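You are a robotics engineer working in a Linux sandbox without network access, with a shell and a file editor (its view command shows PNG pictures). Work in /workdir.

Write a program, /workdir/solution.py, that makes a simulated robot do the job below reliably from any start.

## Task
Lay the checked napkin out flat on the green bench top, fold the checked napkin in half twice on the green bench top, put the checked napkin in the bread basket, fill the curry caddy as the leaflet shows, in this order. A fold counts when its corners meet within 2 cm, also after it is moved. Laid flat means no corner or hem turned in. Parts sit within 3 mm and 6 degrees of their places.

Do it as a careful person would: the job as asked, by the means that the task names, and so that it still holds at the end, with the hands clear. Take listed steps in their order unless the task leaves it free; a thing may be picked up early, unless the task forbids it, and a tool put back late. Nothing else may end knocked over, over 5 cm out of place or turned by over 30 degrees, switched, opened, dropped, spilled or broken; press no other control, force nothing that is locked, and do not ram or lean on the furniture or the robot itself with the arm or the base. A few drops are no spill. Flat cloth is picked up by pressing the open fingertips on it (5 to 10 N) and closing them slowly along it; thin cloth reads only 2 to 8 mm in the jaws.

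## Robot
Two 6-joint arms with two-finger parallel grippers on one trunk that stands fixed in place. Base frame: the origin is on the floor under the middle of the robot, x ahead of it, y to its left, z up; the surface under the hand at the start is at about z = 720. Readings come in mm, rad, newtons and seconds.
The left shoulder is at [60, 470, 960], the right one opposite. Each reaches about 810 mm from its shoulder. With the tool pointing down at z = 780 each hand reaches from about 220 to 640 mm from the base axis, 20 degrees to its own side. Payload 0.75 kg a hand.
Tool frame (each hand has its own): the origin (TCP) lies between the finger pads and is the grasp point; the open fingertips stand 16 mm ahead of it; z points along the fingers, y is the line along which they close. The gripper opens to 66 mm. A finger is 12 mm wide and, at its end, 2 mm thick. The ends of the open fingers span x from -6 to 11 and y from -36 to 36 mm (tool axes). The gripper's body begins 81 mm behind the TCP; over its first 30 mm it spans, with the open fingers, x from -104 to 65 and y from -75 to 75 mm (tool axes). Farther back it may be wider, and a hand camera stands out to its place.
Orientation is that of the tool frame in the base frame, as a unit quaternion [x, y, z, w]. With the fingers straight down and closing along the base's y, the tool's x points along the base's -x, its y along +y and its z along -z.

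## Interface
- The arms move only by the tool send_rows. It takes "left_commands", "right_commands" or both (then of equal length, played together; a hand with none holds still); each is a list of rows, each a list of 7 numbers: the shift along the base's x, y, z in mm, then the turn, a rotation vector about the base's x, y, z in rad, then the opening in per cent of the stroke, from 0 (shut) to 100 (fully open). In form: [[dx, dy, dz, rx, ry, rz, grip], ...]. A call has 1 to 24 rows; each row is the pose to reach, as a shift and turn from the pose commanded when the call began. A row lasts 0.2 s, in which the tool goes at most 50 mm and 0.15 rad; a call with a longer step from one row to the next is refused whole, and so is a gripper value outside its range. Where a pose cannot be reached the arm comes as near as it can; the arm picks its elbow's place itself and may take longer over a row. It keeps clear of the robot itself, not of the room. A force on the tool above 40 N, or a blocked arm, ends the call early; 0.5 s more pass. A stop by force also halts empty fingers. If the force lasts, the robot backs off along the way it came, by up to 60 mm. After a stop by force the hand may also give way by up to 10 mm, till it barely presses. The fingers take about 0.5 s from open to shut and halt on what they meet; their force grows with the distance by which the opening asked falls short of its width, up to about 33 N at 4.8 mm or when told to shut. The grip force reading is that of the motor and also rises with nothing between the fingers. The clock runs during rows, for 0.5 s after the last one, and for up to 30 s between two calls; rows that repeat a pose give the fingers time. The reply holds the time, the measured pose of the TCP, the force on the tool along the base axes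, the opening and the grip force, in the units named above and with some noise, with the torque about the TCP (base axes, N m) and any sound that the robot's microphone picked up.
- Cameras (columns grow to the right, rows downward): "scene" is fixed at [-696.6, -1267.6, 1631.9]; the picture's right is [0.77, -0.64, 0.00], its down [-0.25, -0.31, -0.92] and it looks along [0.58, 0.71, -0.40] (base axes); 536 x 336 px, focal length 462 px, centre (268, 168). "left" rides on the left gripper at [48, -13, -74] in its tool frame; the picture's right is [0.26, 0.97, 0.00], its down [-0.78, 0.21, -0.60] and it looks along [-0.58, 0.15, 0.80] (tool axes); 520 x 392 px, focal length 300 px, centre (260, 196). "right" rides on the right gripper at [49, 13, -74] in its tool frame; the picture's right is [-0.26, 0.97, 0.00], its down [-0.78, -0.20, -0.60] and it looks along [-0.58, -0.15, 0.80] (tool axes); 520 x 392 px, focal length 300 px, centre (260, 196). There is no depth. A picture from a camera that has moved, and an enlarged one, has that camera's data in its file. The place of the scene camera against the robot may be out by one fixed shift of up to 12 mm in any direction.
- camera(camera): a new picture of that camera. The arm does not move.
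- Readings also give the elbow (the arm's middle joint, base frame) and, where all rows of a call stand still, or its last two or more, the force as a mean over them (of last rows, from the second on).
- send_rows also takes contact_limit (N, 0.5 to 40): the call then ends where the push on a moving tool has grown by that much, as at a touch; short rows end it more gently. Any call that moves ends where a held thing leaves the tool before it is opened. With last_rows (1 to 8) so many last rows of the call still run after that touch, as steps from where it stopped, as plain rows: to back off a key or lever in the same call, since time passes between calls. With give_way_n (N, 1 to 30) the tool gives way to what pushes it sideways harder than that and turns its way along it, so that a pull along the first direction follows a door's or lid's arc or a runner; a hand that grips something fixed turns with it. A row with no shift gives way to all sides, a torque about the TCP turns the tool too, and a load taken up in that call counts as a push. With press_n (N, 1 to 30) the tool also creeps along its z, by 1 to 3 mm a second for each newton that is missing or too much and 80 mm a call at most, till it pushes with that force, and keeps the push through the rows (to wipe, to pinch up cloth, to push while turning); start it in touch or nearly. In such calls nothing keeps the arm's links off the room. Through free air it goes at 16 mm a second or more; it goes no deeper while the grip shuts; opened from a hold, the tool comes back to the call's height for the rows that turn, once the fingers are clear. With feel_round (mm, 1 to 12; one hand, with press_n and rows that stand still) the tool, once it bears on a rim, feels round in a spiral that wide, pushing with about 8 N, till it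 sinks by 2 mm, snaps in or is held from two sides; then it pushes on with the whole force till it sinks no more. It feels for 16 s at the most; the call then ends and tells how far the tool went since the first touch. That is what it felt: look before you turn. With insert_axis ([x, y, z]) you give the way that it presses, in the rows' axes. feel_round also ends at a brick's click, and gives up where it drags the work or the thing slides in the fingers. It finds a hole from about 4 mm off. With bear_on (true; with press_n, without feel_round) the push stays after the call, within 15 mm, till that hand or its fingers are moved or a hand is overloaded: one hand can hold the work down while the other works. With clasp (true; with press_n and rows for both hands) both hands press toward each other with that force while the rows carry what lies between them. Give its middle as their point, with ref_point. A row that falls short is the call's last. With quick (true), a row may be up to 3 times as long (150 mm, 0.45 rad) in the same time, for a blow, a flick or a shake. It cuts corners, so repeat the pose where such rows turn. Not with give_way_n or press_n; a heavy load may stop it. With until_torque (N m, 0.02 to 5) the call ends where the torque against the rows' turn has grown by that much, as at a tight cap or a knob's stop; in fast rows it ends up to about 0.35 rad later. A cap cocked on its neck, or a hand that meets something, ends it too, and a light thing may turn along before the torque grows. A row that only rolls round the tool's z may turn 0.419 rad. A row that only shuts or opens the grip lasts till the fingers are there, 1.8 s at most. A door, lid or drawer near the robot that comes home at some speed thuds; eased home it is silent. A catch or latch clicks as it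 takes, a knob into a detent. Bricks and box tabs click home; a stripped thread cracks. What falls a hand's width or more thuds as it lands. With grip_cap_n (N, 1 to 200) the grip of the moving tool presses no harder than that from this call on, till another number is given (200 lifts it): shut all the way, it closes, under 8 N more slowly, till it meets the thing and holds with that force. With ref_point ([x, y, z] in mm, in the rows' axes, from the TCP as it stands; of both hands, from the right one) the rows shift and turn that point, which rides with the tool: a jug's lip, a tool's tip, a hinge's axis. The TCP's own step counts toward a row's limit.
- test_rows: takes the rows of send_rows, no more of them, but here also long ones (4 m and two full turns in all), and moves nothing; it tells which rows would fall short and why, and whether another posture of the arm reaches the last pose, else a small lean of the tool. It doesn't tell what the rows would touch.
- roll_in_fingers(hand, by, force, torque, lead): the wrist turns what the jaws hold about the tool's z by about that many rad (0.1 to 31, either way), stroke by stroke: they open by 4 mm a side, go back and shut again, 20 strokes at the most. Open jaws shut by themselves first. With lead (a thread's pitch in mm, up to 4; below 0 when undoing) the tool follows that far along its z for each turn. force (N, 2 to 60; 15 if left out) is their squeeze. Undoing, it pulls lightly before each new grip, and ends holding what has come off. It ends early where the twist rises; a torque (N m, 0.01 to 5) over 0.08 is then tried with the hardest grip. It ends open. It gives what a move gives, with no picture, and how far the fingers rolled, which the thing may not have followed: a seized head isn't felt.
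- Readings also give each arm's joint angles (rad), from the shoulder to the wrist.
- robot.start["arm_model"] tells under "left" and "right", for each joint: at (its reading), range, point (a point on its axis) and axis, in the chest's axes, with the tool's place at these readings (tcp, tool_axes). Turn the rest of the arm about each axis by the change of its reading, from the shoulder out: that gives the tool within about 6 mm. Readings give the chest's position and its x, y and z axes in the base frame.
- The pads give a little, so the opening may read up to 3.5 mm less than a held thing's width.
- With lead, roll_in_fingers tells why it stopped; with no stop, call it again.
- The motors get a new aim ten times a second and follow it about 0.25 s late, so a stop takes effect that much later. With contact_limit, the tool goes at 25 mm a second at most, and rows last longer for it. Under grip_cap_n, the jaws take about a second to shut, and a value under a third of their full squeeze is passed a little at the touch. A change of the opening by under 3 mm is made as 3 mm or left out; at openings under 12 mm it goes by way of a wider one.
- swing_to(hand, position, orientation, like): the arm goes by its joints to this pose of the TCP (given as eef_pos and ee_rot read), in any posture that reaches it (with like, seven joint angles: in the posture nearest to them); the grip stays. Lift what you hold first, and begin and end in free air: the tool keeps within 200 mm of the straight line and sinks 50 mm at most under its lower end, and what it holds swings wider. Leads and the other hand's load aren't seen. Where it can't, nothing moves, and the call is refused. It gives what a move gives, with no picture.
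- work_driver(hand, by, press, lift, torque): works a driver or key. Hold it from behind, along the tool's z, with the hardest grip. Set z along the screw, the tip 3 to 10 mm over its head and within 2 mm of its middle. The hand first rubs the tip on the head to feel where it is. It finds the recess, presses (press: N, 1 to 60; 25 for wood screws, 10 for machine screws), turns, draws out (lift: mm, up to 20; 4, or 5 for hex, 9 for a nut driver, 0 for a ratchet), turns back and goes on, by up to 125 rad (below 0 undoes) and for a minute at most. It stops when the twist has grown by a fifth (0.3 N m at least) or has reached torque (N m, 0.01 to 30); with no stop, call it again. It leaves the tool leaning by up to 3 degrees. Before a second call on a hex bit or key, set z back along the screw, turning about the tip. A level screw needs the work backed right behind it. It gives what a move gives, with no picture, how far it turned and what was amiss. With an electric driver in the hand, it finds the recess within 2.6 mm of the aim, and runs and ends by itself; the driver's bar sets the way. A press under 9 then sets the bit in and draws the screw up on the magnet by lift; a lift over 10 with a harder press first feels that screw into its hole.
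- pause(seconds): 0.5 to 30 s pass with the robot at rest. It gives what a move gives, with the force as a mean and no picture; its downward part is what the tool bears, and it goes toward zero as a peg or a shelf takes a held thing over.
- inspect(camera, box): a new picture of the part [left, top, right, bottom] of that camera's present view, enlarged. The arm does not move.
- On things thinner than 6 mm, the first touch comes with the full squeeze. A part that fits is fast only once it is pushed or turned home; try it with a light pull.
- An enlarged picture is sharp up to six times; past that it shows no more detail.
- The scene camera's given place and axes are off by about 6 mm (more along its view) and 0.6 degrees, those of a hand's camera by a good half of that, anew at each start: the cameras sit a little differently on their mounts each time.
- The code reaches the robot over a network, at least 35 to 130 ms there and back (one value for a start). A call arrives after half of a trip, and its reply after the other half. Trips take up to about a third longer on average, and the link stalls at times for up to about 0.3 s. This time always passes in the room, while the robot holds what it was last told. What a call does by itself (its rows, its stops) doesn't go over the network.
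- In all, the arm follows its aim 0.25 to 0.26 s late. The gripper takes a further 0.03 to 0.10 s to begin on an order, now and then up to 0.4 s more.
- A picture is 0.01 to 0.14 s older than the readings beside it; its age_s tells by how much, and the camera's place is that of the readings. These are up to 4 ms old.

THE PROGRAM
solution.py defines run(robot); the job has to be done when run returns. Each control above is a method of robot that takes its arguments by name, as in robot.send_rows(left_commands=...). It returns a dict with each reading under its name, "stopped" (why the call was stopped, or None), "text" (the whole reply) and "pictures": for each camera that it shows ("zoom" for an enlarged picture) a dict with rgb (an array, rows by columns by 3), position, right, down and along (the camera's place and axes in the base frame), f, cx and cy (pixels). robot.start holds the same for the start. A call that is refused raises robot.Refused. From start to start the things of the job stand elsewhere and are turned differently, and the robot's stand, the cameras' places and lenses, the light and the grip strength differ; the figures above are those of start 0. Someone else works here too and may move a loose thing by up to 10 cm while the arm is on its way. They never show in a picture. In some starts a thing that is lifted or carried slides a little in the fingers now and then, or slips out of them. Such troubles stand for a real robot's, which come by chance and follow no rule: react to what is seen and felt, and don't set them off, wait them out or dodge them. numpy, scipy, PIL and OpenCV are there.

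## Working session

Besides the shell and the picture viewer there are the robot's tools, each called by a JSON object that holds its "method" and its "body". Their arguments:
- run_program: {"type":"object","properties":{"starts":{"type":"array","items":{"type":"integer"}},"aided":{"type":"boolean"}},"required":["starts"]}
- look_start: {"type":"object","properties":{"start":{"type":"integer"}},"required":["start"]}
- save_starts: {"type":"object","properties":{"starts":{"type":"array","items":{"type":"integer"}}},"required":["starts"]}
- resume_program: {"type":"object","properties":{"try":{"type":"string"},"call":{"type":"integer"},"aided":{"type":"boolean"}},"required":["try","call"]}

Start 0 reads:
time_s: 0.0
left_eef_pos: [346.4, 461.7, 988.3]
left_ee_rot: [-0.002, 1.0, 0.001, -0.009]
left_force: [-0.5, 0.2, 0.0]
left_moment: [-0.03, 0.02, 0.01]
left_opening: 66.0
left_grasp_force: 0.0
left_joint angles: [0.03, -0.195, 0.0, 2.028, -0.002, 1.328, 0.033]
left_elbow: [60.0, 470.2, 1265.9]
right_eef_pos: [287.0, 4.8, 967.7]
right_ee_rot: [-0.004, 1.0, -0.011, -0.005]
right_force: [0.0, 0.2, 0.3]
right_moment: [0.03, -0.04, -0.04]
right_opening: 66.0
right_grasp_force: 0.0
right_joint angles: [1.124, 0.66, 0.0, 0.887, 0.0, 1.618, 1.117]
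right_elbow: [160.2, -262.1, 1159.9]
chest position: [-0.1, -0.1, 960.1]
chest axes: [[1.0, 0.0, 0.0], [0.0, 1.0, 0.0], [0.0, 0.0, 1.0]]
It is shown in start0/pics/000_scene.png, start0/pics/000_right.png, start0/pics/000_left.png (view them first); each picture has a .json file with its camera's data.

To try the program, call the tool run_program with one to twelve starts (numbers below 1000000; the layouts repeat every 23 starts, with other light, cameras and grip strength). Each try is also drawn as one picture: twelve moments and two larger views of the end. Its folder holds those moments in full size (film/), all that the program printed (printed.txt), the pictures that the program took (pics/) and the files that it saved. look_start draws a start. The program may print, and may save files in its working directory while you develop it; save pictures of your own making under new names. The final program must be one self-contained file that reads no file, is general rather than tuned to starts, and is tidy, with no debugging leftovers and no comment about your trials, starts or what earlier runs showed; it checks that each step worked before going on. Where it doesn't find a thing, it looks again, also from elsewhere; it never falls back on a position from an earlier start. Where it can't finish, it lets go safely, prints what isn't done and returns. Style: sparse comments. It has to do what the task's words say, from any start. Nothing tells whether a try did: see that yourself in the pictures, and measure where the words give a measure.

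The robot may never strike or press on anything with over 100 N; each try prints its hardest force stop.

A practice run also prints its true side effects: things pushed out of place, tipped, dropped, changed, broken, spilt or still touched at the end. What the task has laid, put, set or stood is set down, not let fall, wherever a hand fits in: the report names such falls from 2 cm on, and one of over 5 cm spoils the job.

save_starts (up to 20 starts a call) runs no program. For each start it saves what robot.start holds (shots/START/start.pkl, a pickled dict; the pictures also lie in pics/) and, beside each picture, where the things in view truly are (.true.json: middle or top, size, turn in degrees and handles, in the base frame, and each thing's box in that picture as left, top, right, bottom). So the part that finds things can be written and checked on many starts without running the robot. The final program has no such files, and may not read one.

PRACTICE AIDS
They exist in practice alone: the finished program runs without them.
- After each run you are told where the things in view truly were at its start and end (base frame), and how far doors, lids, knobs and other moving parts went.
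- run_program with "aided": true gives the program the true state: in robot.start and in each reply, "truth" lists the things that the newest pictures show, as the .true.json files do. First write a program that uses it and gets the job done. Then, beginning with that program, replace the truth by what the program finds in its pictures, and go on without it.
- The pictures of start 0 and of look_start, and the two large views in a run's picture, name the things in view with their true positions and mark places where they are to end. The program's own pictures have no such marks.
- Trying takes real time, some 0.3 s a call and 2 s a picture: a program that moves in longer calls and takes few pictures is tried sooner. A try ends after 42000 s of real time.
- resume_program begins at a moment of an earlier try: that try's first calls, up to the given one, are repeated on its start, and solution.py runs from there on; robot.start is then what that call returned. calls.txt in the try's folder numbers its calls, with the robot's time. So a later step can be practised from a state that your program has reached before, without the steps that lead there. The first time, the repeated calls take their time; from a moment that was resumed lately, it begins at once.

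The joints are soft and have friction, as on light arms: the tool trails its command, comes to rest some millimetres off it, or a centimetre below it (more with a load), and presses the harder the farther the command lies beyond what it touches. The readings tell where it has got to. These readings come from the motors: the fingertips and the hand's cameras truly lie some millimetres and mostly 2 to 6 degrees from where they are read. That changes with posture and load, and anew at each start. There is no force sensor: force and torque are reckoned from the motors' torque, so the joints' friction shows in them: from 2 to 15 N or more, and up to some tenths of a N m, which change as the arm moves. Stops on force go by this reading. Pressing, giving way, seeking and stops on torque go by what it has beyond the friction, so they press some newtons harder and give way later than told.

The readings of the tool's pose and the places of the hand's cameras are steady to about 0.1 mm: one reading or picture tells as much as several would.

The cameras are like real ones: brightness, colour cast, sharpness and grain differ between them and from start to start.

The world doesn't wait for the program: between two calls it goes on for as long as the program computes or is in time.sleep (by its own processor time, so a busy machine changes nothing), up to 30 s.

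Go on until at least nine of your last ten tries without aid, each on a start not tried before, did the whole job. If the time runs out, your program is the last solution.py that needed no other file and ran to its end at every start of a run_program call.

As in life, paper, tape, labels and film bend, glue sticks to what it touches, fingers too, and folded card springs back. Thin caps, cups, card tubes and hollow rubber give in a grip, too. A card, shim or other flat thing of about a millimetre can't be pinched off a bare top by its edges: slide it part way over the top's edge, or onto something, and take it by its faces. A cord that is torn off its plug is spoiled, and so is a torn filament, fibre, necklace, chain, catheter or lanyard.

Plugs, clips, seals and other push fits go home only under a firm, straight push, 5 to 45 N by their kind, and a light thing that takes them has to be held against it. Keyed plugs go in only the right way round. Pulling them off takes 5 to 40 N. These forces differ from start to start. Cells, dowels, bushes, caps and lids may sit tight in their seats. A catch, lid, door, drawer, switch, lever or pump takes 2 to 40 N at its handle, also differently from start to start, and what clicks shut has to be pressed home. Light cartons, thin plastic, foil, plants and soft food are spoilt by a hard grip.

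```bash
cd /workdir; ls -laR . | head -50; cat start0/pics/*.json; nproc; free -g; python3 -V; pip list 2>/dev/null
```

```text
.:
total 16
drwxr-xr-x  4 agent agent 4096 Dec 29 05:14 .
drwxr-xr-x 22 root  root  4096 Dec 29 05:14 ..
drwxr-xr-x  2 agent agent 4096 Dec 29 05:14 pics
drwxr-xr-x  3 agent agent 4096 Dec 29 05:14 start0

./pics:
total 8
drwxr-xr-x 2 agent agent 4096 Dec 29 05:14 .
drwxr-xr-x 4 agent agent 4096 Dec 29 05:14 ..

./start0:
total 12
drwxr-xr-x 3 agent agent 4096 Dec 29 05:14 .
drwxr-xr-x 4 agent agent 4096 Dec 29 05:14 ..
drwxr-xr-x 2 agent agent 4096 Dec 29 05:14 pics

./start0/pics:
total 812
drwxr-xr-x 2 agent agent   4096 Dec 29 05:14 .
drwxr-xr-x 3 agent agent   4096 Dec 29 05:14 ..
-rw-r--r-- 1 agent agent    195 Jan  1  1970 000_left.json
-rw-r--r-- 1 agent agent 304405 Jan  1  1970 000_left.png
-rw-r--r-- 1 agent agent    197 Jan  1  1970 000_right.json
-rw-r--r-- 1 agent agent 238815 Jan  1  1970 000_right.png
-rw-r--r-- 1 agent agent    198 Jan  1  1970 000_scene.json
-rw-r--r-- 1 agent agent 260871 Jan  1  1970 000_scene.png
{"position": [299.6, 448.3, 1062.7], "right": [-0.2589, 0.9659, 0.0072], "down": [0.7852, 0.2061, 0.584], "along": [0.5626, 0.1568, -0.8117], "f": 300.2, "cx": 260.0, "cy": 196.0, "age_s": 0.017}{"position": [239.2, 18.7, 1041.4], "right": [0.2492, 0.9682, -0.0219], "down": [0.7823, -0.1878, 0.5938], "along": [0.5708, -0.1652, -0.8043], "f": 300.2, "cx": 260.0, "cy": 196.0, "age_s": 0.028}{"position": [-696.6, -1267.6, 1631.9], "right": [0.772, -0.6357, 0.0], "down": [-0.2537, -0.3081, -0.9169], "along": [0.5829, 0.7078, -0.3991], "f": 461.6, "cx": 268.0, "cy": 168.0, "age_s": 0.031}2
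               total        used        free      shared  buff/cache   available
Mem:               3           0           3           0           0           3
Swap:              0           0           0
Python 3.13.15
```

View /workdir/start0/pics/000_scene.png

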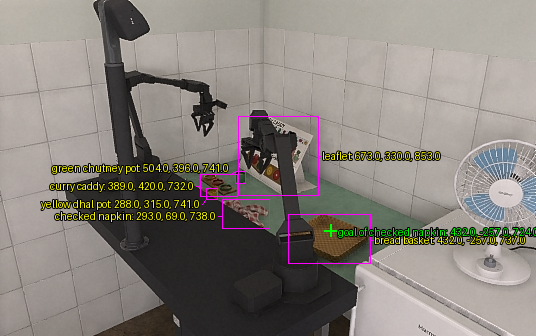

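View /workdir/start0/pics/000_right.png

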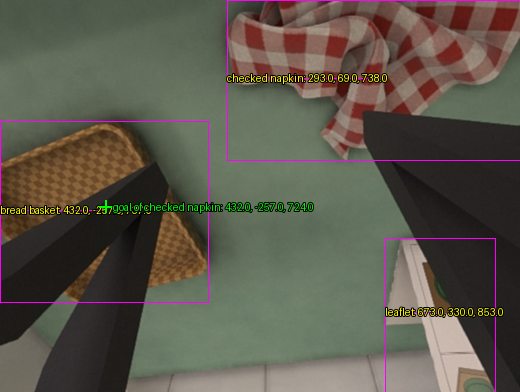

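View /workdir/start0/pics/000_left.png

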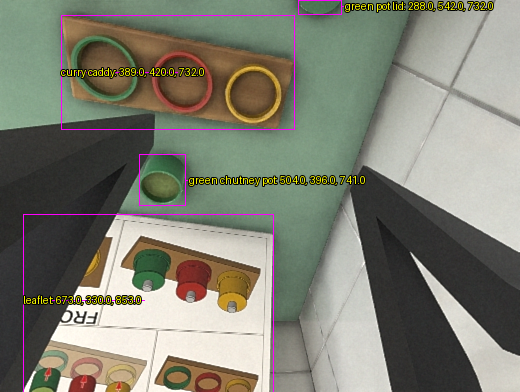

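{"method": "save_starts", "body": {"starts": [0,1,2,3,4,5,6,7,8,9,10,11]}}

```text
shots/0: start.pkl, pics/000_scene.true.json, pics/000_right.true.json, pics/000_left.true.json
shots/1: start.pkl, pics/000_scene.true.json, pics/000_right.true.json, pics/000_left.true.json
shots/2: start.pkl, pics/000_scene.true.json, pics/000_right.true.json, pics/000_left.true.json
shots/3: start.pkl, pics/000_scene.true.json, pics/000_right.true.json, pics/000_left.true.json
shots/4: start.pkl, pics/000_scene.true.json, pics/000_right.true.json, pics/000_left.true.json
shots/5: start.pkl, pics/000_scene.true.json, pics/000_right.true.json, pics/000_left.true.json
shots/6: start.pkl, pics/000_scene.true.json, pics/000_right.true.json, pics/000_left.true.json
shots/7: start.pkl, pics/000_scene.true.json, pics/000_right.true.json, pics/000_left.true.json
shots/8: start.pkl, pics/000_scene.true.json, pics/000_right.true.json, pics/000_left.true.json
shots/9: start.pkl, pics/000_scene.true.json, pics/000_right.true.json, pics/000_left.true.json
shots/10: start.pkl, pics/000_scene.true.json, pics/000_right.true.json, pics/000_left.true.json
shots/11: start.pkl, pics/000_scene.true.json, pics/000_right.true.json, pics/000_left.true.json
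```

```bash
cd /workdir; ls -R shots | head -40; for f in shots/0/pics/*.true.json; do echo $f; cat $f; echo; done; python3 -c "
import numpy, scipy, cv2, PIL; print(numpy.__version__, scipy.__version__, cv2.__version__, PIL.__version__)
import pickle
d=pickle.load(open('shots/0/start.pkl','rb'))
for k,v in d.items():
    if k!='pictures': print(k, repr(v))
print({k:(list(v.keys())) for k,v in d['pictures'].items()})
"; which gcc g++ cc; python3 -c "import matplotlib"; python3 -c "import mujoco"; python3 -c "import torch"; python3 -c "import sklearn"
```

```text
shots:
0
1
10
11
2
3
4
5
6
7
8
9

shots/0:
pics
start.pkl

shots/0/pics:
000_left.json
000_left.png
000_left.true.json
000_right.json
000_right.png
000_right.true.json
000_scene.json
000_scene.png
000_scene.true.json

shots/1:
pics
start.pkl

shots/1/pics:
000_left.json
000_left.png
000_left.true.json
000_right.json
000_right.png
000_right.true.json
shots/0/pics/000_left.true.json
{"time_s": 0.0, "things": [{"name": "checked napkin", "centre": [293.0, 69.0, 738.0], "corners": [[413.0, 67.0, 728.0], [304.0, 222.0, 744.0], [197.0, 65.0, 731.0], [301.0, -36.0, 733.0]], "top_z": 780.0, "own_corners": [[197.0, 65.0, 731.0], [293.0, 20.0, 721.0], [413.0, 67.0, 728.0], [273.0, 223.0, 743.0]], "lies_open": 0.27}, {"name": "green bench top", "top": [490.0, 63.0, 720.0], "size": [1140.0, 680.0], "yaw": -90.0}, {"name": "roti basket", "top": [432.0, -257.0, 724.0], "size": [209.0, 209.0], "yaw": -83.0}, {"name": "curry caddy", "centre": [389.0, 420.0, 732.0], "size": [220.0, 76.0, 24.0], "yaw": -93.0, "tilt": 0, "foot_top_z": [720.0, 744.0], "box": [61, 15, 294, 129]}, {"name": "yellow dhal pot", "centre": [288.0, 315.0, 741.0], "size": [48.0, 48.0, 42.0], "yaw": 100.0, "tilt": 0, "foot_top_z": [720.0, 762.0]}, {"name": "green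 chutney pot", "centre": [504.0, 396.0, 741.0], "size": [48.0, 48.0, 42.0], "yaw": 67.0, "tilt": 0, "foot_top_z": [720.0, 762.0], "box": [139, 154, 185, 205]}, {"name": "green pot lid", "centre": [288.0, 542.0, 732.0], "size": [50.0, 50.0, 24.0], "yaw": -163.0, "tilt": 0, "foot_top_z": [720.0, 744.0], "box": [298, 0, 341, 14]}, {"name": "bread basket", "centre": [432.0, -257.0, 737.0], "size": [225.0, 225.0, 35.0], "yaw": -83.0, "tilt": 0, "foot_top_z": [720.0, 755.0]}, {"name": "leaflet", "centre": [673.0, 330.0, 853.0], "size": [420.0, 193.0, 265.0], "yaw": -97.0, "tilt": 0, "foot_top_z": [720.0, 985.0], "box": [23, 214, 273, 392]}]}
shots/0/pics/000_right.true.json
{"time_s": 0.0, "things": [{"name": "checked napkin", "centre": [293.0, 69.0, 738.0], "corners": [[413.0, 67.0, 728.0], [304.0, 222.0, 744.0], [197.0, 65.0, 731.0], [301.0, -36.0, 733.0]], "top_z": 780.0, "own_corners": [[197.0, 65.0, 731.0], [293.0, 20.0, 721.0], [413.0, 67.0, 728.0], [273.0, 223.0, 743.0]], "lies_open": 0.27, "box": [227, 0, 520, 160]}, {"name": "green bench top", "top": [490.0, 63.0, 720.0], "size": [1140.0, 680.0], "yaw": -90.0}, {"name": "roti basket", "top": [432.0, -257.0, 724.0], "size": [209.0, 209.0], "yaw": -83.0}, {"name": "curry caddy", "centre": [389.0, 420.0, 732.0], "size": [220.0, 76.0, 24.0], "yaw": -93.0, "tilt": 0, "foot_top_z": [720.0, 744.0]}, {"name": "yellow dhal pot", "centre": [288.0, 315.0, 741.0], "size": [48.0, 48.0, 42.0], "yaw": 100.0, "tilt": 0, "foot_top_z": [720.0, 762.0]}, {"name": "green chutney pot", "centre": [504.0, 396.0, 741.0], "size": [48.0, 48.0, 42.0], "yaw": 67.0, "tilt": 0, "foot_top_z": [720.0, 762.0]}, {"name": "green pot lid", "centre": [288.0, 542.0, 732.0], "size": [50.0, 50.0, 24.0], "yaw": -163.0, "tilt": 0, "foot_top_z": [720.0, 744.0]},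 {"name": "bread basket", "centre": [432.0, -257.0, 737.0], "size": [225.0, 225.0, 35.0], "yaw": -83.0, "tilt": 0, "foot_top_z": [720.0, 755.0], "box": [0, 121, 208, 302]}, {"name": "leaflet", "centre": [673.0, 330.0, 853.0], "size": [420.0, 193.0, 265.0], "yaw": -97.0, "tilt": 0, "foot_top_z": [720.0, 985.0], "box": [385, 238, 495, 392]}]}
shots/0/pics/000_scene.true.json
{"time_s": 0.0, "things": [{"name": "checked napkin", "centre": [293.0, 69.0, 738.0], "corners": [[413.0, 67.0, 728.0], [304.0, 222.0, 744.0], [197.0, 65.0, 731.0], [301.0, -36.0, 733.0]], "top_z": 780.0, "own_corners": [[197.0, 65.0, 731.0], [293.0, 20.0, 721.0], [413.0, 67.0, 728.0], [273.0, 223.0, 743.0]], "lies_open": 0.27, "box": [222, 199, 269, 228]}, {"name": "green bench top", "top": [490.0, 63.0, 720.0], "size": [1140.0, 680.0], "yaw": -90.0}, {"name": "roti basket", "top": [432.0, -257.0, 724.0], "size": [209.0, 209.0], "yaw": -83.0}, {"name": "curry caddy", "centre": [389.0, 420.0, 732.0], "size": [220.0, 76.0, 24.0], "yaw": -93.0, "tilt": 0, "foot_top_z": [720.0, 744.0], "box": [200, 174, 237, 196]}, {"name": "yellow dhal pot", "centre": [288.0, 315.0, 741.0], "size": [48.0, 48.0, 42.0], "yaw": 100.0, "tilt": 0, "foot_top_z": [720.0, 762.0], "box": [206, 188, 217, 199]}, {"name": "green chutney pot", "centre": [504.0, 396.0, 741.0], "size": [48.0, 48.0, 42.0], "yaw": 67.0, "tilt": 0, "foot_top_z": [720.0, 762.0], "box": [235, 171, 245, 183]}, {"name": "green pot lid", "centre": [288.0, 542.0, 732.0], "size": [50.0, 50.0, 24.0], "yaw": -163.0, "tilt": 0, "foot_top_z": [720.0, 744.0]}, {"name": "bread basket", "centre": [432.0, -257.0, 737.0], "size": [225.0, 225.0, 35.0], "yaw": -83.0, "tilt": 0, "foot_top_z": [720.0, 755.0], "box": [288, 214, 370, 263]}, {"name": "leaflet", "centre": [673.0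, 330.0, 853.0], "size": [420.0, 193.0, 265.0], "yaw": -97.0, "tilt": 0, "foot_top_z": [720.0, 985.0], "box": [238, 116, 318, 195]}]}
2.3.5 1.16.1 4.12.0 12.3.0
stopped None
text 'time_s: 0.0\nleft_eef_pos: [346.4, 461.7, 988.3]\nleft_ee_rot: [-0.002, 1.0, 0.001, -0.009]\nleft_force: [-0.5, 0.2, 0.0]\nleft_moment: [-0.03, 0.02, 0.01]\nleft_opening: 66.0\nleft_grasp_force: 0.0\nleft_joint angles: [0.03, -0.195, 0.0, 2.028, -0.002, 1.328, 0.033]\nleft_elbow: [60.0, 470.2, 1265.9]\nright_eef_pos: [287.0, 4.8, 967.7]\nright_ee_rot: [-0.004, 1.0, -0.011, -0.005]\nright_force: [0.0, 0.2, 0.3]\nright_moment: [0.03, -0.04, -0.04]\nright_opening: 66.0\nright_grasp_force: 0.0\nright_joint angles: [1.124, 0.66, 0.0, 0.887, 0.0, 1.618, 1.117]\nright_elbow: [160.2, -262.1, 1159.9]\nchest position: [-0.1, -0.1, 960.1]\nchest axes: [[1.0, 0.0, 0.0], [0.0, 1.0, 0.0], [0.0, 0.0, 1.0]]'
time_s 0.0
left_eef_pos [346.4, 461.7, 988.3]
left_ee_rot [-0.002, 1.0, 0.001, -0.009]
left_force [-0.5, 0.2, 0.0]
left_moment [-0.03, 0.02, 0.01]
left_opening 66.0
left_grasp_force 0.0
left_joint angles [0.03, -0.195, 0.0, 2.028, -0.002, 1.328, 0.033]
left_elbow [60.0, 470.2, 1265.9]
right_eef_pos [287.0, 4.8, 967.7]
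right_ee_rot [-0.004, 1.0, -0.011, -0.005]
right_force [0.0, 0.2, 0.3]
right_moment [0.03, -0.04, -0.04]
right_opening 66.0
right_grasp_force 0.0
right_joint angles [1.124, 0.66, 0.0, 0.887, 0.0, 1.618, 1.117]
right_elbow [160.2, -262.1, 1159.9]
chest position [-0.1, -0.1, 960.1]
chest axes [[1.0, 0.0, 0.0], [0.0, 1.0, 0.0], [0.0, 0.0, 1.0]]
arm_model {'left': {'at': [0.02967, -0.19513, 0.0, 2.0279, -0.0014, 1.32732, 0.03351], 'range': [[-3.05433, 3.05433], [-1.81514, 1.22173], [0.0, 0.0], [0.03491, 3.10669], [-3.05433, 3.05433], [-1.8326, 2.19911], [-3.05433, 3.05433]], 'point': [[60.0, 470.0, -48.1], [60.0, 470.0, 0.0], [60.0, 470.0, 0.0], [60.3, 470.0, 305.9], [253.4, 464.3, 254.0], [349.9, 461.4, 228.1], [347.9, 461.6, 123.4]], 'axis': [[0.0, 0.0, -1.0], [0.0297, 0.9996, 0.0], [0.0, 0.0, 0.0], [0.0297, 0.9996, 0.0], [-0.9654, 0.0287, 0.2591], [0.03, 0.9995, 0.0014], [0.0186, -0.0019, 0.9998]], 'slides': [False, False, False, False, False, False, False], 'tcp': [346.2, 461.8, 28.4], 'tool_axes': [[-0.9998, -0.0042, 0.0178], [-0.0042, 1.0, 0.002], [-0.0178, 0.0019, -0.9998]]}, 'right': {'at': [1.12486, 0.66043, 0.0, 0.8868, 0.00035, 1.61775, 1.11631], 'range': [[-3.05433, 3.05433], [-1.81514, 1.22173], [0.0, 0.0], [0.03491, 3.10669], [-3.05433, 3.05433], [-1.8326, 2.19911], [-3.05433, 3.05433]], 'point': [[60.0, -470.0, -48.0], [60.0, -470.0, 0.0], [60.0, -470.0, 0.0], [159.7, -261.5, 200.4], [245.9, -81.1, 205.1], [289.1, 9.1, 207.4], [288.0, 6.9, 102.7]], 'axis': [[0.0, 0.0, 1.0], [-0.9022, 0.4314, 0.0], [0.0, 0.0, 0.0], [-0.9022, 0.4314, 0.0], [0.4313, 0.9019, 0.0236], [-0.9022, 0.4314, 0.0004], [-0.0104, -0.021, -0.9997]], 'slides': [False, False, False, False, False, False, False], 'tcp': [287.0, 4.9, 7.7], 'tool_axes': [[-0.9999, -0.0076, 0.0098], [-0.0078, 0.9998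, -0.0209], [-0.0097, -0.021, -0.9997]]}}
{'scene': ['position', 'right', 'down', 'along', 'f', 'cx', 'cy', 'age_s', 'rgb'], 'right': ['position', 'right', 'down', 'along', 'f', 'cx', 'cy', 'age_s', 'rgb'], 'left': ['position', 'right', 'down', 'along', 'f', 'cx', 'cy', 'age_s', 'rgb']}which: no gcc in (/usr/local/sbin:/usr/local/bin:/usr/sbin:/usr/bin:/sbin:/bin)
which: no g++ in (/usr/local/sbin:/usr/local/bin:/usr/sbin:/usr/bin:/sbin:/bin)
which: no cc in (/usr/local/sbin:/usr/local/bin:/usr/sbin:/usr/bin:/sbin:/bin)
Traceback (most recent call last):
  File "<string>", line 1, in <module>
    import matplotlib
ModuleNotFoundError: No module named 'matplotlib'
Traceback (most recent call last):
  File "<string>", line 1, in <module>
    import torch
ModuleNotFoundError: No module named 'torch'
Traceback (most recent call last):
  File "<string>", line 1, in <module>
    import sklearn
ModuleNotFoundError: No module named 'sklearn'
```

{"method": "save_starts", "body": {"starts": [12,13,14,15,16,17,18,19,20,21,22,23,24,46]}}

```text
shots/12: start.pkl, pics/000_scene.true.json, pics/000_right.true.json, pics/000_left.true.json
shots/13: start.pkl, pics/000_scene.true.json, pics/000_right.true.json, pics/000_left.true.json
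shots/14: start.pkl, pics/000_scene.true.json, pics/000_right.true.json, pics/000_left.true.json
shots/15: start.pkl, pics/000_scene.true.json, pics/000_right.true.json, pics/000_left.true.json
shots/16: start.pkl, pics/000_scene.true.json, pics/000_right.true.json, pics/000_left.true.json
shots/17: start.pkl, pics/000_scene.true.json, pics/000_right.true.json, pics/000_left.true.json
shots/18: start.pkl, pics/000_scene.true.json, pics/000_right.true.json, pics/000_left.true.json
shots/19: start.pkl, pics/000_scene.true.json, pics/000_right.true.json, pics/000_left.true.json
shots/20: start.pkl, pics/000_scene.true.json, pics/000_right.true.json, pics/000_left.true.json
shots/21: start.pkl, pics/000_scene.true.json, pics/000_right.true.json, pics/000_left.true.json
shots/22: start.pkl, pics/000_scene.true.json, pics/000_right.true.json, pics/000_left.true.json
shots/23: start.pkl, pics/000_scene.true.json, pics/000_right.true.json, pics/000_left.true.json
shots/24: start.pkl, pics/000_scene.true.json, pics/000_right.true.json, pics/000_left.true.json
shots/46: start.pkl, pics/000_scene.true.json, pics/000_right.true.json, pics/000_left.true.json
```

```bash
cd /workdir; mkdir -p tools view; cat > tools/mont.py <<'E'
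import sys, cv2, numpy as np
def mont(files, out, cols, w=None, labels=None):
    ims=[]
    for i,f in enumerate(files):
        im=cv2.imread(f) if isinstance(f,str) else f.copy()
        if w: im=cv2.resize(im,(w,int(im.shape[0]*w/im.shape[1])),interpolation=cv2.INTER_AREA if w<im.shape[1] else cv2.INTER_CUBIC)
        lab=labels[i] if labels else (f[-30:] if isinstance(f,str) else str(i))
        cv2.putText(im,lab,(3,12),0,0.4,(0,0,0),3);cv2.putText(im,lab,(3,12),0,0.4,(0,255,255),1)
        ims.append(im)
    H=max(i.shape[0] for i in ims);W=max(i.shape[1] for i in ims)
    rows=(len(ims)+cols-1)//cols
    o=np.zeros((rows*H,cols*W,3),np.uint8)
    for k,im in enumerate(ims):
        r,c=divmod(k,cols);o[r*H:r*H+im.shape[0],c*W:c*W+im.shape[1]]=im
    cv2.imwrite(out,o)
if __name__=='__main__':
    mont(sys.argv[4:],sys.argv[1],int(sys.argv[2]),int(sys.argv[3]))
E
python3 tools/mont.py view/a.png 3 520 $(for s in 1 2 3 4; do echo shots/$s/pics/000_scene.png shots/$s/pics/000_left.png shots/$s/pics/000_right.png; done)
python3 - <<'E'
import json,pickle,glob,os
for s in sorted(map(int,os.listdir('shots'))):
    t=json.load(open(f'shots/{s}/pics/000_scene.true.json'))['things']
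    d=pickle.load(open(f'shots/{s}/start.pkl','rb'))
    print('==',s,d['left_eef_pos'],d['right_eef_pos'],d['chest position'],d['arm_model']['left']['point'][1],d['pictures']['scene']['position'])
    if s<8:
      for x in t: print('   ',x['name'],x.get('centre',x.get('top')),x.get('size'),x.get('yaw'),x.get('own_corners',''),x.get('lies_open',''))
E
```

```text
== 0 [346.4, 461.7, 988.3] [287.0, 4.8, 967.7] [-0.1, -0.1, 960.1] [60.0, 470.0, 0.0] [ -696.6 -1267.6  1631.9]
    checked napkin [293.0, 69.0, 738.0] None None [[197.0, 65.0, 731.0], [293.0, 20.0, 721.0], [413.0, 67.0, 728.0], [273.0, 223.0, 743.0]] 0.27
    green bench top [490.0, 63.0, 720.0] [1140.0, 680.0] -90.0  
    roti basket [432.0, -257.0, 724.0] [209.0, 209.0] -83.0  
    curry caddy [389.0, 420.0, 732.0] [220.0, 76.0, 24.0] -93.0  
    yellow dhal pot [288.0, 315.0, 741.0] [48.0, 48.0, 42.0] 100.0  
    green chutney pot [504.0, 396.0, 741.0] [48.0, 48.0, 42.0] 67.0  
    green pot lid [288.0, 542.0, 732.0] [50.0, 50.0, 24.0] -163.0  
    bread basket [432.0, -257.0, 737.0] [225.0, 225.0, 35.0] -83.0  
    leaflet [673.0, 330.0, 853.0] [420.0, 193.0, 265.0] -97.0  
== 1 [293.1, 351.2, 1043.8] [286.8, -3.8, 928.5] [-0.1, -0.1, 960.0] [60.0, 470.0, 0.0] [-234.  -654.3 2037.9]
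    checked napkin [491.0, 12.0, 736.0] None None [[390.0, 54.0, 721.0], [454.0, -44.0, 721.0], [602.0, -44.0, 721.0], [570.0, 167.0, 721.0]] 0.35
    green bench top [590.0, 63.0, 720.0] [1140.0, 680.0] -90.0  
    roti basket [425.0, -248.0, 724.0] [209.0, 209.0] -69.0  
    curry caddy [535.0, 383.0, 732.0] [220.0, 76.0, 24.0] -82.0  
    yellow dhal pot [399.0, 363.0, 741.0] [48.0, 48.0, 42.0] -122.0  
    yellow pot lid [291.0, 274.0, 732.0] [50.0, 50.0, 24.0] 116.0  
    red curry pot [423.0, 189.0, 741.0] [48.0, 48.0, 42.0] -35.0  
    red pot lid [280.0, 496.0, 732.0] [50.0, 50.0, 24.0] 16.0  
    green chutney pot [371.0, 466.0, 741.0] [48.0, 48.0, 42.0] -122.0  
    green pot lid [310.0, 367.0, 732.0] [50.0, 50.0, 24.0] -85.0  
    bread basket [425.0, -248.0, 737.0] [225.0, 225.0, 35.0] -69.0  
== 2 [341.9, 465.4, 973.1] [284.1, 31.6, 927.7] [0.0, -0.1, 960.0] [60.0, 470.0, 0.0] [  92.7   52.1 1948.8]
    checked napkin [413.0, 53.0, 741.0] None None [[310.0, 75.0, 721.0], [386.0, 5.0, 720.0], [525.0, 5.0, 721.0], [408.0, 103.0, 734.0]] 0.21
    green bench top [540.0, 113.0, 720.0] [1140.0, 680.0] -90.0  
    roti basket [484.0, -252.0, 724.0] [209.0, 209.0] -122.0  
    curry caddy [513.0, 512.0, 732.0] [220.0, 76.0, 24.0] -1.0  
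    yellow dhal pot [266.0, 585.0, 741.0] [48.0, 48.0, 42.0] 102.0  
    yellow pot lid [543.0, 352.0, 732.0] [50.0, 50.0, 24.0] -40.0  
    red curry pot [372.0, 245.0, 741.0] [48.0, 48.0, 42.0] -47.0  
    red pot lid [266.0, 352.0, 732.0] [50.0, 50.0, 24.0] 79.0  
    green chutney pot [330.0, 497.0, 741.0] [48.0, 48.0, 42.0] 140.0  
    green pot lid [243.0, 464.0, 732.0] [50.0, 50.0, 24.0] -87.0  
    bread basket [484.0, -252.0, 737.0] [225.0, 225.0, 35.0] -122.0  
== 3 [393.5, 425.6, 993.1] [287.6, 3.0, 1054.1] [0.0, 0.1, 959.9] [60.0, 470.0, 0.0] [ -78.6 -951.5 1915.1]
    checked napkin [385.0, 3.0, 742.0] None None [[296.0, 25.0, 723.0], [348.0, -69.0, 721.0], [495.0, -57.0, 721.0], [352.0, 89.0, 721.0]] 0.22
    green bench top [540.0, 63.0, 720.0] [1140.0, 680.0] -90.0  
    roti basket [477.0, -330.0, 724.0] [209.0, 209.0] -125.0  
    curry caddy [522.0, 393.0, 732.0] [220.0, 76.0, 24.0] 159.0  
    yellow dhal pot [313.0, 364.0, 741.0] [48.0, 48.0, 42.0] -73.0  
    yellow pot lid [245.0, 219.0, 732.0] [50.0, 50.0, 24.0] 65.0  
    red curry pot [337.0, 211.0, 741.0] [48.0, 48.0, 42.0] -99.0  
    red pot lid [245.0, 440.0, 732.0] [50.0, 50.0, 24.0] 0.0  
    green chutney pot [433.0, 548.0, 741.0] [48.0, 48.0, 42.0] -120.0  
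    green pot lid [314.0, 539.0, 732.0] [50.0, 50.0, 24.0] 134.0  
    leaflet [770.0, 332.0, 853.0] [420.0, 193.0, 265.0] -90.0  
== 4 [324.8, 313.0, 1039.9] [350.6, -24.1, 1025.2] [0.1, -0.1, 960.0] [60.0, 470.0, 0.0] [-119.3 -637.2 2113.6]
    checked napkin [442.0, 44.0, 740.0] None None [[331.0, 49.0, 721.0], [405.0, -35.0, 721.0], [536.0, -22.0, 721.0], [422.0, 104.0, 722.0]] 0.22
    green bench top [590.0, 63.0, 720.0] [1140.0, 680.0] -90.0  
    roti basket [416.0, -272.0, 724.0] [209.0, 209.0] -80.0  
    curry caddy [546.0, 392.0, 732.0] [220.0, 76.0, 24.0] 112.0  
    yellow dhal pot [361.0, 393.0, 741.0] [48.0, 48.0, 42.0] 100.0  
    yellow pot lid [291.0, 159.0, 732.0] [50.0, 50.0, 24.0] -17.0  
    red curry pot [381.0, 294.0, 741.0] [48.0, 48.0, 42.0] -109.0  
    red pot lid [379.0, 591.0, 732.0] [50.0, 50.0, 24.0] -169.0  
    green chutney pot [367.0, 511.0, 741.0] [48.0, 48.0, 42.0] 15.0  
    green pot lid [284.0, 303.0, 732.0] [50.0, 50.0, 24.0] 18.0  
    bread basket [416.0, -272.0, 737.0] [225.0, 225.0, 35.0] -80.0  
== 5 [306.0, 358.6, 1036.4] [286.9, 3.6, 1039.3] [0.2, 0.1, 960.1] [60.0, 470.0, 0.0] [ -79.8 -843.1 1462.9]
    checked napkin [328.0, 62.0, 741.0] None None [[236.0, 118.0, 721.0], [254.0, -22.0, 721.0], [392.0, -21.0, 721.0], [351.0, 187.0, 721.0]] 0.29
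    green bench top [490.0, 63.0, 720.0] [1140.0, 680.0] -90.0  
    roti basket [413.0, -223.0, 724.0] [209.0, 209.0] -81.0  
    curry caddy [385.0, 378.0, 732.0] [220.0, 76.0, 24.0] -90.0  
    yellow dhal pot [275.0, 240.0, 741.0] [48.0, 48.0, 42.0] -90.0  
    yellow pot lid [217.0, 379.0, 732.0] [50.0, 50.0, 24.0] -152.0  
    red curry pot [476.0, 339.0, 741.0] [48.0, 48.0, 42.0] -140.0  
    red pot lid [254.0, 577.0, 732.0] [50.0, 50.0, 24.0] 66.0  
    green chutney pot [354.0, 544.0, 741.0] [48.0, 48.0, 42.0] 106.0  
    green pot lid [239.0, 472.0, 732.0] [50.0, 50.0, 24.0] 26.0  
    bread basket [413.0, -223.0, 737.0] [225.0, 225.0, 35.0] -81.0  
    leaflet [690.0, 278.0, 853.0] [420.0, 193.0, 265.0] -90.0  
== 6 [389.6, 454.0, 965.1] [285.1, 22.3, 927.5] [0.0, -0.0, 960.0] [60.0, 470.0, 0.0] [-355.1 -603.2 1937. ]
    checked napkin [426.0, 68.0, 740.0] None None [[345.0, 138.0, 731.0], [345.0, 9.0, 721.0], [443.0, -32.0, 721.0], [492.0, 137.0, 751.0]] 0.28
    roti basket [441.0, -190.0, 724.0] [209.0, 209.0] -71.0  
    curry caddy [492.0, 439.0, 732.0] [220.0, 76.0, 24.0] 102.0  
    yellow dhal pot [384.0, 479.0, 741.0] [48.0, 48.0, 42.0] 71.0  
    yellow pot lid [308.0, 367.0, 732.0] [50.0, 50.0, 24.0] 1.0  
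    red curry pot [348.0, 224.0, 741.0] [48.0, 48.0, 42.0] -92.0  
    red pot lid [268.0, 437.0, 732.0] [50.0, 50.0, 24.0] -4.0  
    green chutney pot [382.0, 617.0, 741.0] [48.0, 48.0, 42.0] 94.0  
    green pot lid [235.0, 537.0, 732.0] [50.0, 50.0, 24.0] 2.0  
    bread basket [441.0, -190.0, 737.0] [225.0, 225.0, 35.0] -71.0  
    leaflet [715.0, 391.0, 853.0] [420.0, 193.0, 265.0] -96.0  
== 7 [408.5, 340.9, 1028.7] [287.5, -3.2, 1058.3] [0.2, 0.1, 960.1] [60.0, 470.0, 0.0] [ -29.4 -752.1 2073.4]
    checked napkin [382.0, 44.0, 746.0] None None [[304.0, 88.0, 721.0], [358.0, -7.0, 721.0], [472.0, 5.0, 721.0], [349.0, 89.0, 729.0]] 0.18
    green bench top [540.0, 63.0, 720.0] [1140.0, 680.0] -90.0  
    roti basket [369.0, -233.0, 724.0] [209.0, 209.0] -68.0  
    curry caddy [571.0, 270.0, 732.0] [220.0, 76.0, 24.0] 78.0  
    yellow dhal pot [389.0, 407.0, 741.0] [48.0, 48.0, 42.0] -100.0  
    yellow pot lid [293.0, 161.0, 732.0] [50.0, 50.0, 24.0] -43.0  
    red curry pot [383.0, 233.0, 741.0] [48.0, 48.0, 42.0] -50.0  
    red pot lid [243.0, 469.0, 732.0] [50.0, 50.0, 24.0] -17.0  
    green chutney pot [322.0, 558.0, 741.0] [48.0, 48.0, 42.0] -45.0  
    green pot lid [243.0, 301.0, 732.0] [50.0, 50.0, 24.0] -52.0  
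    bread basket [369.0, -233.0, 737.0] [225.0, 225.0, 35.0] -68.0  
    leaflet [762.0, 353.0, 853.0] [420.0, 193.0, 265.0] -87.0  
== 8 [379.0, 359.4, 1022.5] [285.7, -27.7, 929.4] [0.1, 0.1, 960.0] [60.0, 470.0, 0.0] [ 154.9 -525.7 1843.5]
== 9 [320.7, 336.5, 1058.4] [349.0, -42.9, 1005.1] [-0.1, -0.1, 960.1] [60.0, 470.0, 0.0] [-126.2   18.2 1481.6]
== 10 [340.5, 293.3, 1049.6] [350.3, -11.5, 951.2] [0.1, -0.1, 960.0] [60.0, 470.0, 0.0] [-228.3 -751.8 1983.1]
== 11 [322.5, 362.0, 1001.8] [350.1, 14.8, 960.5] [-0.1, 0.0, 960.0] [60.0, 470.0, 0.0] [-333.5 -705.9 1963. ]
== 12 [345.6, 463.4, 977.0] [281.7, 47.3, 927.7] [-0.0, 0.1, 960.1] [60.0, 470.0, 0.0] [ -70.4 -649.5 1629.6]
== 13 [377.3, 358.7, 1035.8] [286.3, -12.1, 928.8] [0.1, -0.1, 960.3] [60.0, 470.0, 0.0] [-100.4 -650.  2100.8]
== 14 [305.9, 322.4, 1016.4] [283.2, 38.2, 927.8] [0.0, 0.1, 960.0] [60.0, 470.0, 0.0] [ -85.6 -417.2 1721.5]
== 15 [328.9, 319.9, 1056.0] [350.5, -14.0, 959.1] [0.0, 0.0, 960.0] [60.0, 470.0, 0.0] [ -573.9 -1066.4  1945.7]
== 16 [361.1, 466.9, 966.4] [286.9, -16.0, 1037.8] [-0.0, -0.1, 959.9] [60.0, 470.0, 0.0] [-324.1 -940.5 2329. ]
== 17 [396.8, 419.5, 961.6] [350.6, -7.3, 963.8] [-0.0, 0.2, 960.1] [60.0, 470.0, 0.0] [-121.1    1.5 1485.1]
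== 18 [341.5, 465.8, 1002.9] [284.9, 29.9, 974.5] [0.1, 0.0, 960.1] [60.0, 470.0, 0.0] [ 157.2 -139.5 1964.8]
== 19 [384.9, 405.3, 978.4] [287.0, -13.2, 1038.6] [0.1, -0.2, 959.8] [60.0, 470.0, 0.0] [ -606.1 -1633.4  2249.4]
== 20 [407.0, 427.2, 1047.9] [286.1, 12.0, 928.4] [-0.1, -0.1, 960.0] [60.0, 470.0, 0.0] [  34.9 -537.2 1823.4]
== 21 [359.3, 386.8, 1020.9] [284.3, 31.3, 928.1] [0.1, 0.1, 959.8] [60.0, 470.0, 0.0] [-283.7 -665.9 1913.3]
== 22 [370.7, 434.5, 1055.6] [287.2, 0.9, 1036.1] [-0.1, 0.0, 959.9] [60.0, 470.0, 0.0] [-109.5 -553.4 1707.2]
== 23 [334.5, 375.4, 1035.1] [285.7, 13.7, 928.1] [-0.1, -0.1, 960.0] [60.0, 470.0, 0.0] [-135.6    8.9 1470.9]
== 24 [396.4, 356.2, 983.4] [350.1, -26.5, 969.6] [0.1, -0.1, 960.0] [60.0, 470.0, 0.0] [  71.4 -113.7 1985.7]
== 46 [304.7, 477.1, 994.7] [285.4, 22.0, 928.0] [-0.1, 0.0, 960.0] [60.0, 470.0, 0.0] [-145.6   16.5 1464.4]
```

View /workdir/view/a.png

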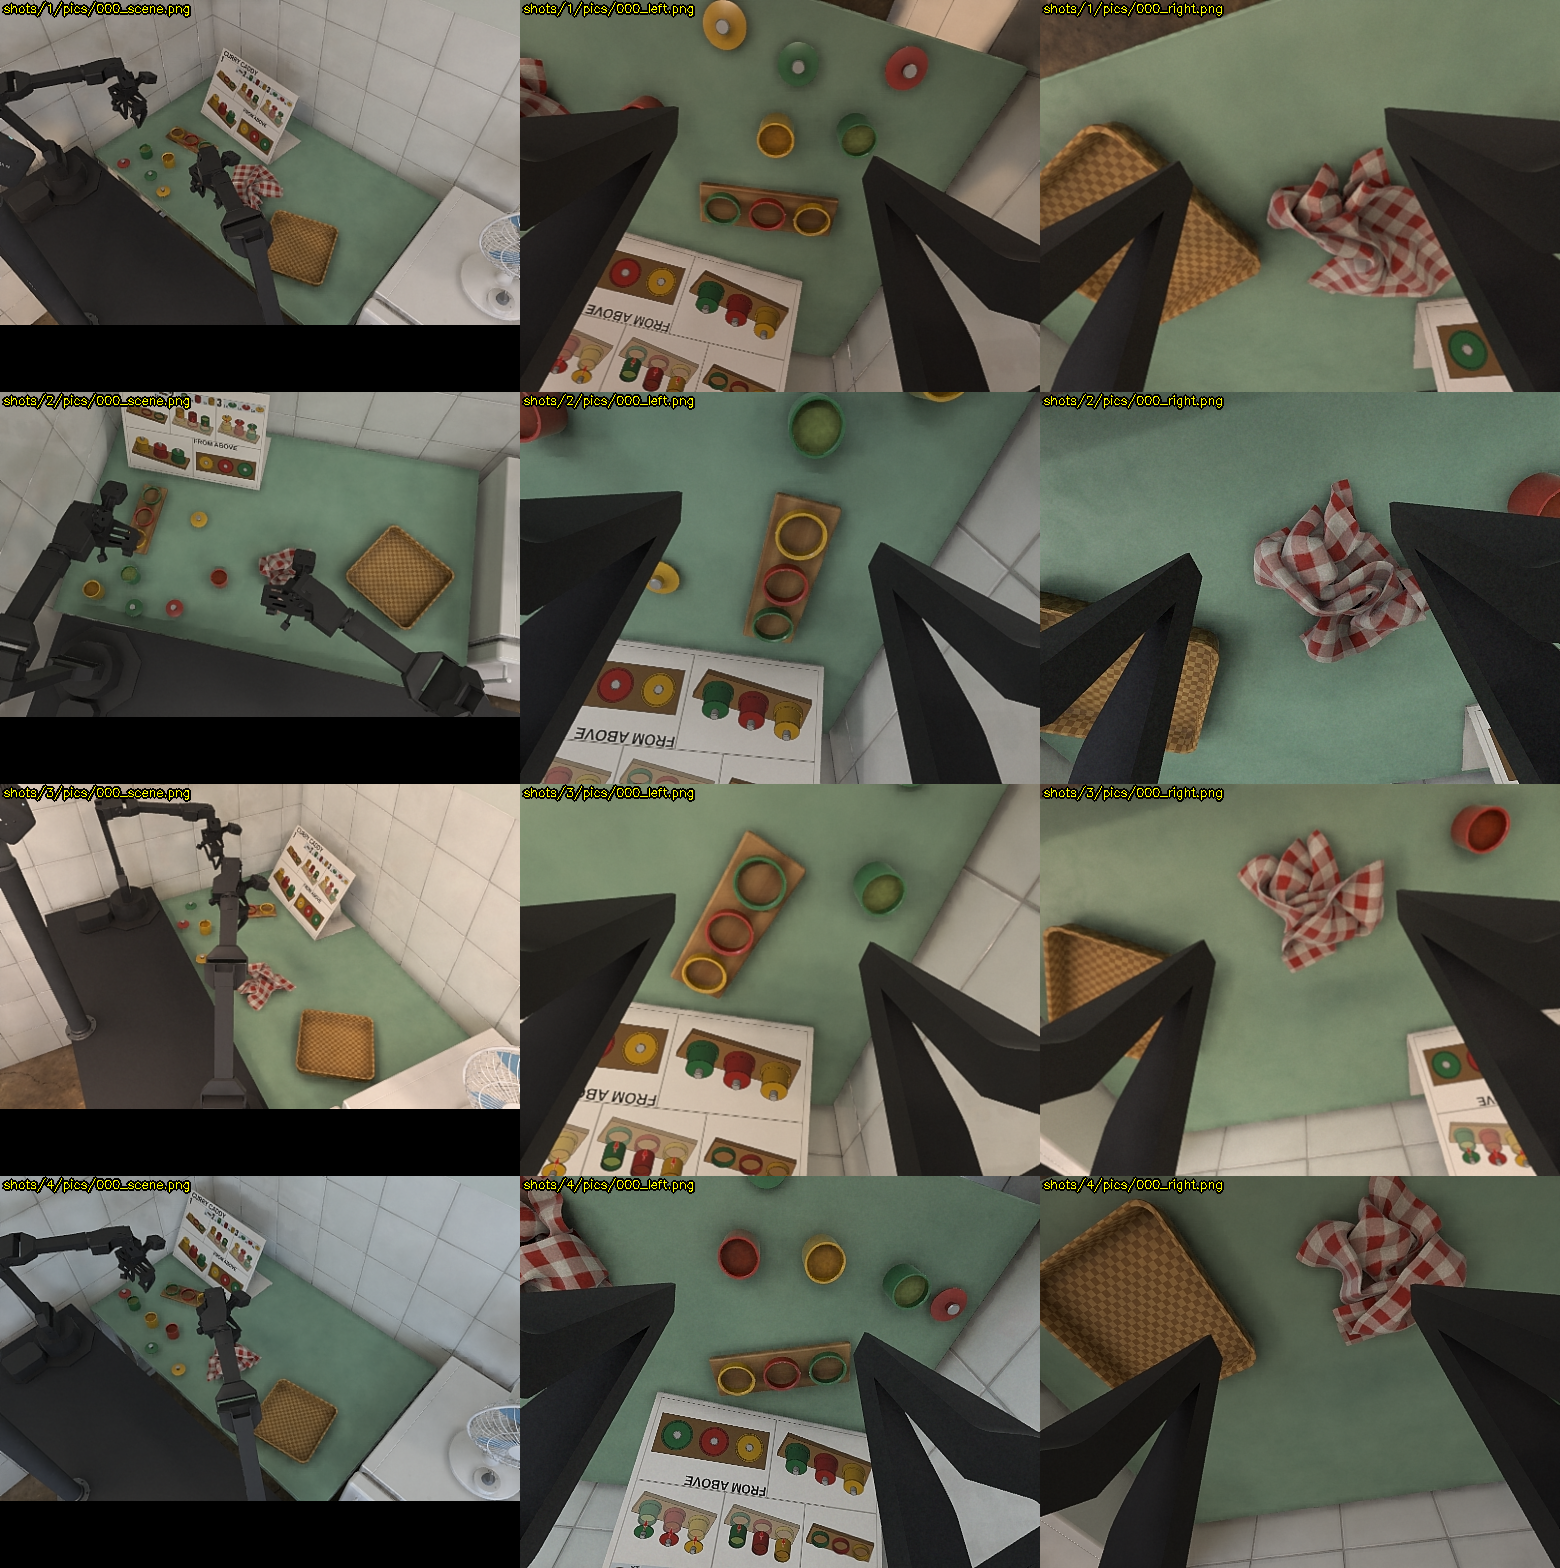

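```bash
cd /workdir; python3 tools/mont.py view/a.png 4 480 $(for s in $(seq 0 23); do echo shots/$s/pics/000_scene.png; done)
python3 tools/mont.py view/b.png 4 440 $(for s in $(seq 5 23) 46; do echo shots/$s/pics/000_right.png; done)
python3 - <<'E'
import json,pickle,glob,os
for s in sorted(map(int,os.listdir('shots'))):
    t=json.load(open(f'shots/{s}/pics/000_scene.true.json'))['things']
    print('==',s,end=' ')
    for x in t:
        if x['name']=='roti basket': continue
        n=x['name'].split(); n=n[0][:3]+n[-1][:3]
        c=x.get('centre',x.get('top'))
        print(n,'%d,%d'%(c[0],c[1]),('y%d'%x['yaw'] if x['name'] in('curry caddy','bread basket','leaflet') else ''),x.get('lies_open',''),end='|')
    print()
E
```

```text
== 0 chenap 293,69  0.27|gretop 490,63  |curcad 389,420 y-93 |yelpot 288,315  |grepot 504,396  |grelid 288,542  |brebas 432,-257 y-83 |lealea 673,330 y-97 |
== 1 chenap 491,12  0.35|gretop 590,63  |curcad 535,383 y-82 |yelpot 399,363  |yellid 291,274  |redpot 423,189  |redlid 280,496  |grepot 371,466  |grelid 310,367  |brebas 425,-248 y-69 |
== 2 chenap 413,53  0.21|gretop 540,113  |curcad 513,512 y-1 |yelpot 266,585  |yellid 543,352  |redpot 372,245  |redlid 266,352  |grepot 330,497  |grelid 243,464  |brebas 484,-252 y-122 |
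== 3 chenap 385,3  0.22|gretop 540,63  |curcad 522,393 y159 |yelpot 313,364  |yellid 245,219  |redpot 337,211  |redlid 245,440  |grepot 433,548  |grelid 314,539  |lealea 770,332 y-90 |
== 4 chenap 442,44  0.22|gretop 590,63  |curcad 546,392 y112 |yelpot 361,393  |yellid 291,159  |redpot 381,294  |redlid 379,591  |grepot 367,511  |grelid 284,303  |brebas 416,-272 y-80 |
== 5 chenap 328,62  0.29|gretop 490,63  |curcad 385,378 y-90 |yelpot 275,240  |yellid 217,379  |redpot 476,339  |redlid 254,577  |grepot 354,544  |grelid 239,472  |brebas 413,-223 y-81 |lealea 690,278 y-90 |
== 6 chenap 426,68  0.28|curcad 492,439 y102 |yelpot 384,479  |yellid 308,367  |redpot 348,224  |redlid 268,437  |grepot 382,617  |grelid 235,537  |brebas 441,-190 y-71 |lealea 715,391 y-96 |
== 7 chenap 382,44  0.18|gretop 540,63  |curcad 571,270 y78 |yelpot 389,407  |yellid 293,161  |redpot 383,233  |redlid 243,469  |grepot 322,558  |grelid 243,301  |brebas 369,-233 y-68 |lealea 762,353 y-87 |
== 8 chenap 462,57  0.28|gretop 590,63  |curcad 571,323 y23 |yelpot 394,492  |redpot 409,266  |redlid 306,451  |grepot 590,476  |grelid 320,309  |brebas 385,-232 y-89 |
== 9 chenap 428,55  0.3|gretop 590,63  |curcad 485,378 y-90 |yelpot 577,269  |yellid 379,166  |redpot 393,257  |redlid 309,306  |grepot 381,406  |grelid 342,556  |brebas 529,-328 y-121 |
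== 10 chenap 444,55  0.26|gretop 590,63  |curcad 507,327 y-92 |yelpot 356,362  |yellid 280,109  |redpot 387,446  |redlid 385,225  |grepot 311,576  |grelid 485,525  |brebas 521,-205 y-56 |
== 11 chenap 441,77  0.27|gretop 540,63  |curcad 565,319 y59 |yelpot 393,512  |yellid 251,254  |redpot 362,237  |redlid 256,578  |grepot 379,373  |grelid 240,426  |brebas 445,-289 y-78 |
== 12 chenap 421,56  0.25|gretop 540,113  |curcad 527,399 y-78 |yelpot 440,594  |yellid 252,349  |redpot 335,311  |redlid 415,510  |grepot 263,616  |grelid 353,393  |brebas 380,-258 y-84 |lealea 723,375 y-86 |
== 13 chenap 422,36  0.2|gretop 590,63  |curcad 586,457 y27 |yelpot 406,404  |yellid 315,218  |redpot 422,227  |redlid 524,292  |grepot 360,493  |grelid 307,370  |brebas 504,-293 y-102 |
== 14 chenap 444,84  0.29|gretop 540,113  |curcad 511,414 y-44 |yelpot 360,392  |yellid 370,599  |redpot 330,315  |redlid 269,491  |grepot 275,409  |grelid 240,595  |brebas 435,-245 y-100 |
== 15 chenap 417,25  0.3|gretop 590,63  |curcad 578,435 y117 |yelpot 316,308  |yellid 408,411  |redpot 395,321  |redlid 295,389  |grepot 429,516  |grelid 315,481  |brebas 391,-292 y-92 |
== 16 chenap 477,113  0.21|gretop 590,63  |curcad 553,450 y70 |yelpot 383,503  |yellid 294,193  |redpot 468,244  |redlid 284,468  |grepot 417,400  |grelid 326,353  |brebas 384,-219 y-87 |lealea 763,362 y-90 |
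== 17 chenap 428,78  0.28|gretop 590,63  |curcad 499,390 y105 |yelpot 395,368  |yellid 321,182  |redpot 316,362  |redlid 361,532  |grepot 392,447  |grelid 305,446  |brebas 422,-222 y-116 |lealea 734,331 y-84 |
== 18 chenap 493,141  0.3|gretop 590,163  |curcad 586,487 y136 |yelpot 416,505  |yellid 340,276  |redpot 293,561  |redlid 419,430  |grepot 498,666  |grelid 296,387  |brebas 410,-184 y-91 |
== 19 chenap 398,19  0.27|gretop 590,63  |curcad 563,338 y-142 |yelpot 376,440  |yellid 290,514  |redpot 371,572  |redlid 492,532  |grepot 296,390  |grelid 360,160  |
== 20 chenap 358,21  0.22|gretop 540,63  |curcad 542,438 y50 |yelpot 278,556  |yellid 250,406  |redpot 368,531  |redlid 319,298  |grepot 316,174  |grelid 460,279  |brebas 452,-231 y-106 |lealea 764,380 y-87 |
== 21 chenap 477,106  0.3|gretop 590,113  |curcad 482,464 y-90 |yelpot 583,466  |yellid 352,455  |redpot 390,240  |redlid 314,572  |grepot 411,623  |grelid 310,194  |brebas 405,-251 y-82 |lealea 755,383 y-96 |
== 22 chenap 428,50  0.26|gretop 590,63  |curcad 612,336 y63 |yelpot 353,403  |yellid 290,171  |redpot 378,242  |redlid 404,571  |grepot 475,250  |grelid 314,527  |brebas 434,-269 y-64 |
== 23 chenap 293,69  0.27|gretop 490,63  |curcad 389,420 y-93 |yelpot 288,315  |yellid 296,229  |redpot 213,424  |redlid 287,406  |grepot 504,396  |grelid 288,542  |brebas 432,-257 y-83 |lealea 673,330 y-97 |
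== 24 chenap 491,12  0.35|gretop 590,63  |curcad 535,383 y-82 |yelpot 399,363  |yellid 291,274  |redpot 423,189  |redlid 280,496  |grepot 371,466  |grelid 310,367  |brebas 425,-248 y-69 |lealea 763,271 y-95 |
== 46 chenap 293,69  0.27|gretop 490,63  |curcad 389,420 y-93 |yelpot 288,315  |yellid 296,229  |redpot 213,424  |redlid 287,406  |grepot 504,396  |grelid 288,542  |brebas 432,-257 y-83 |lealea 673,330 y-97 |
```

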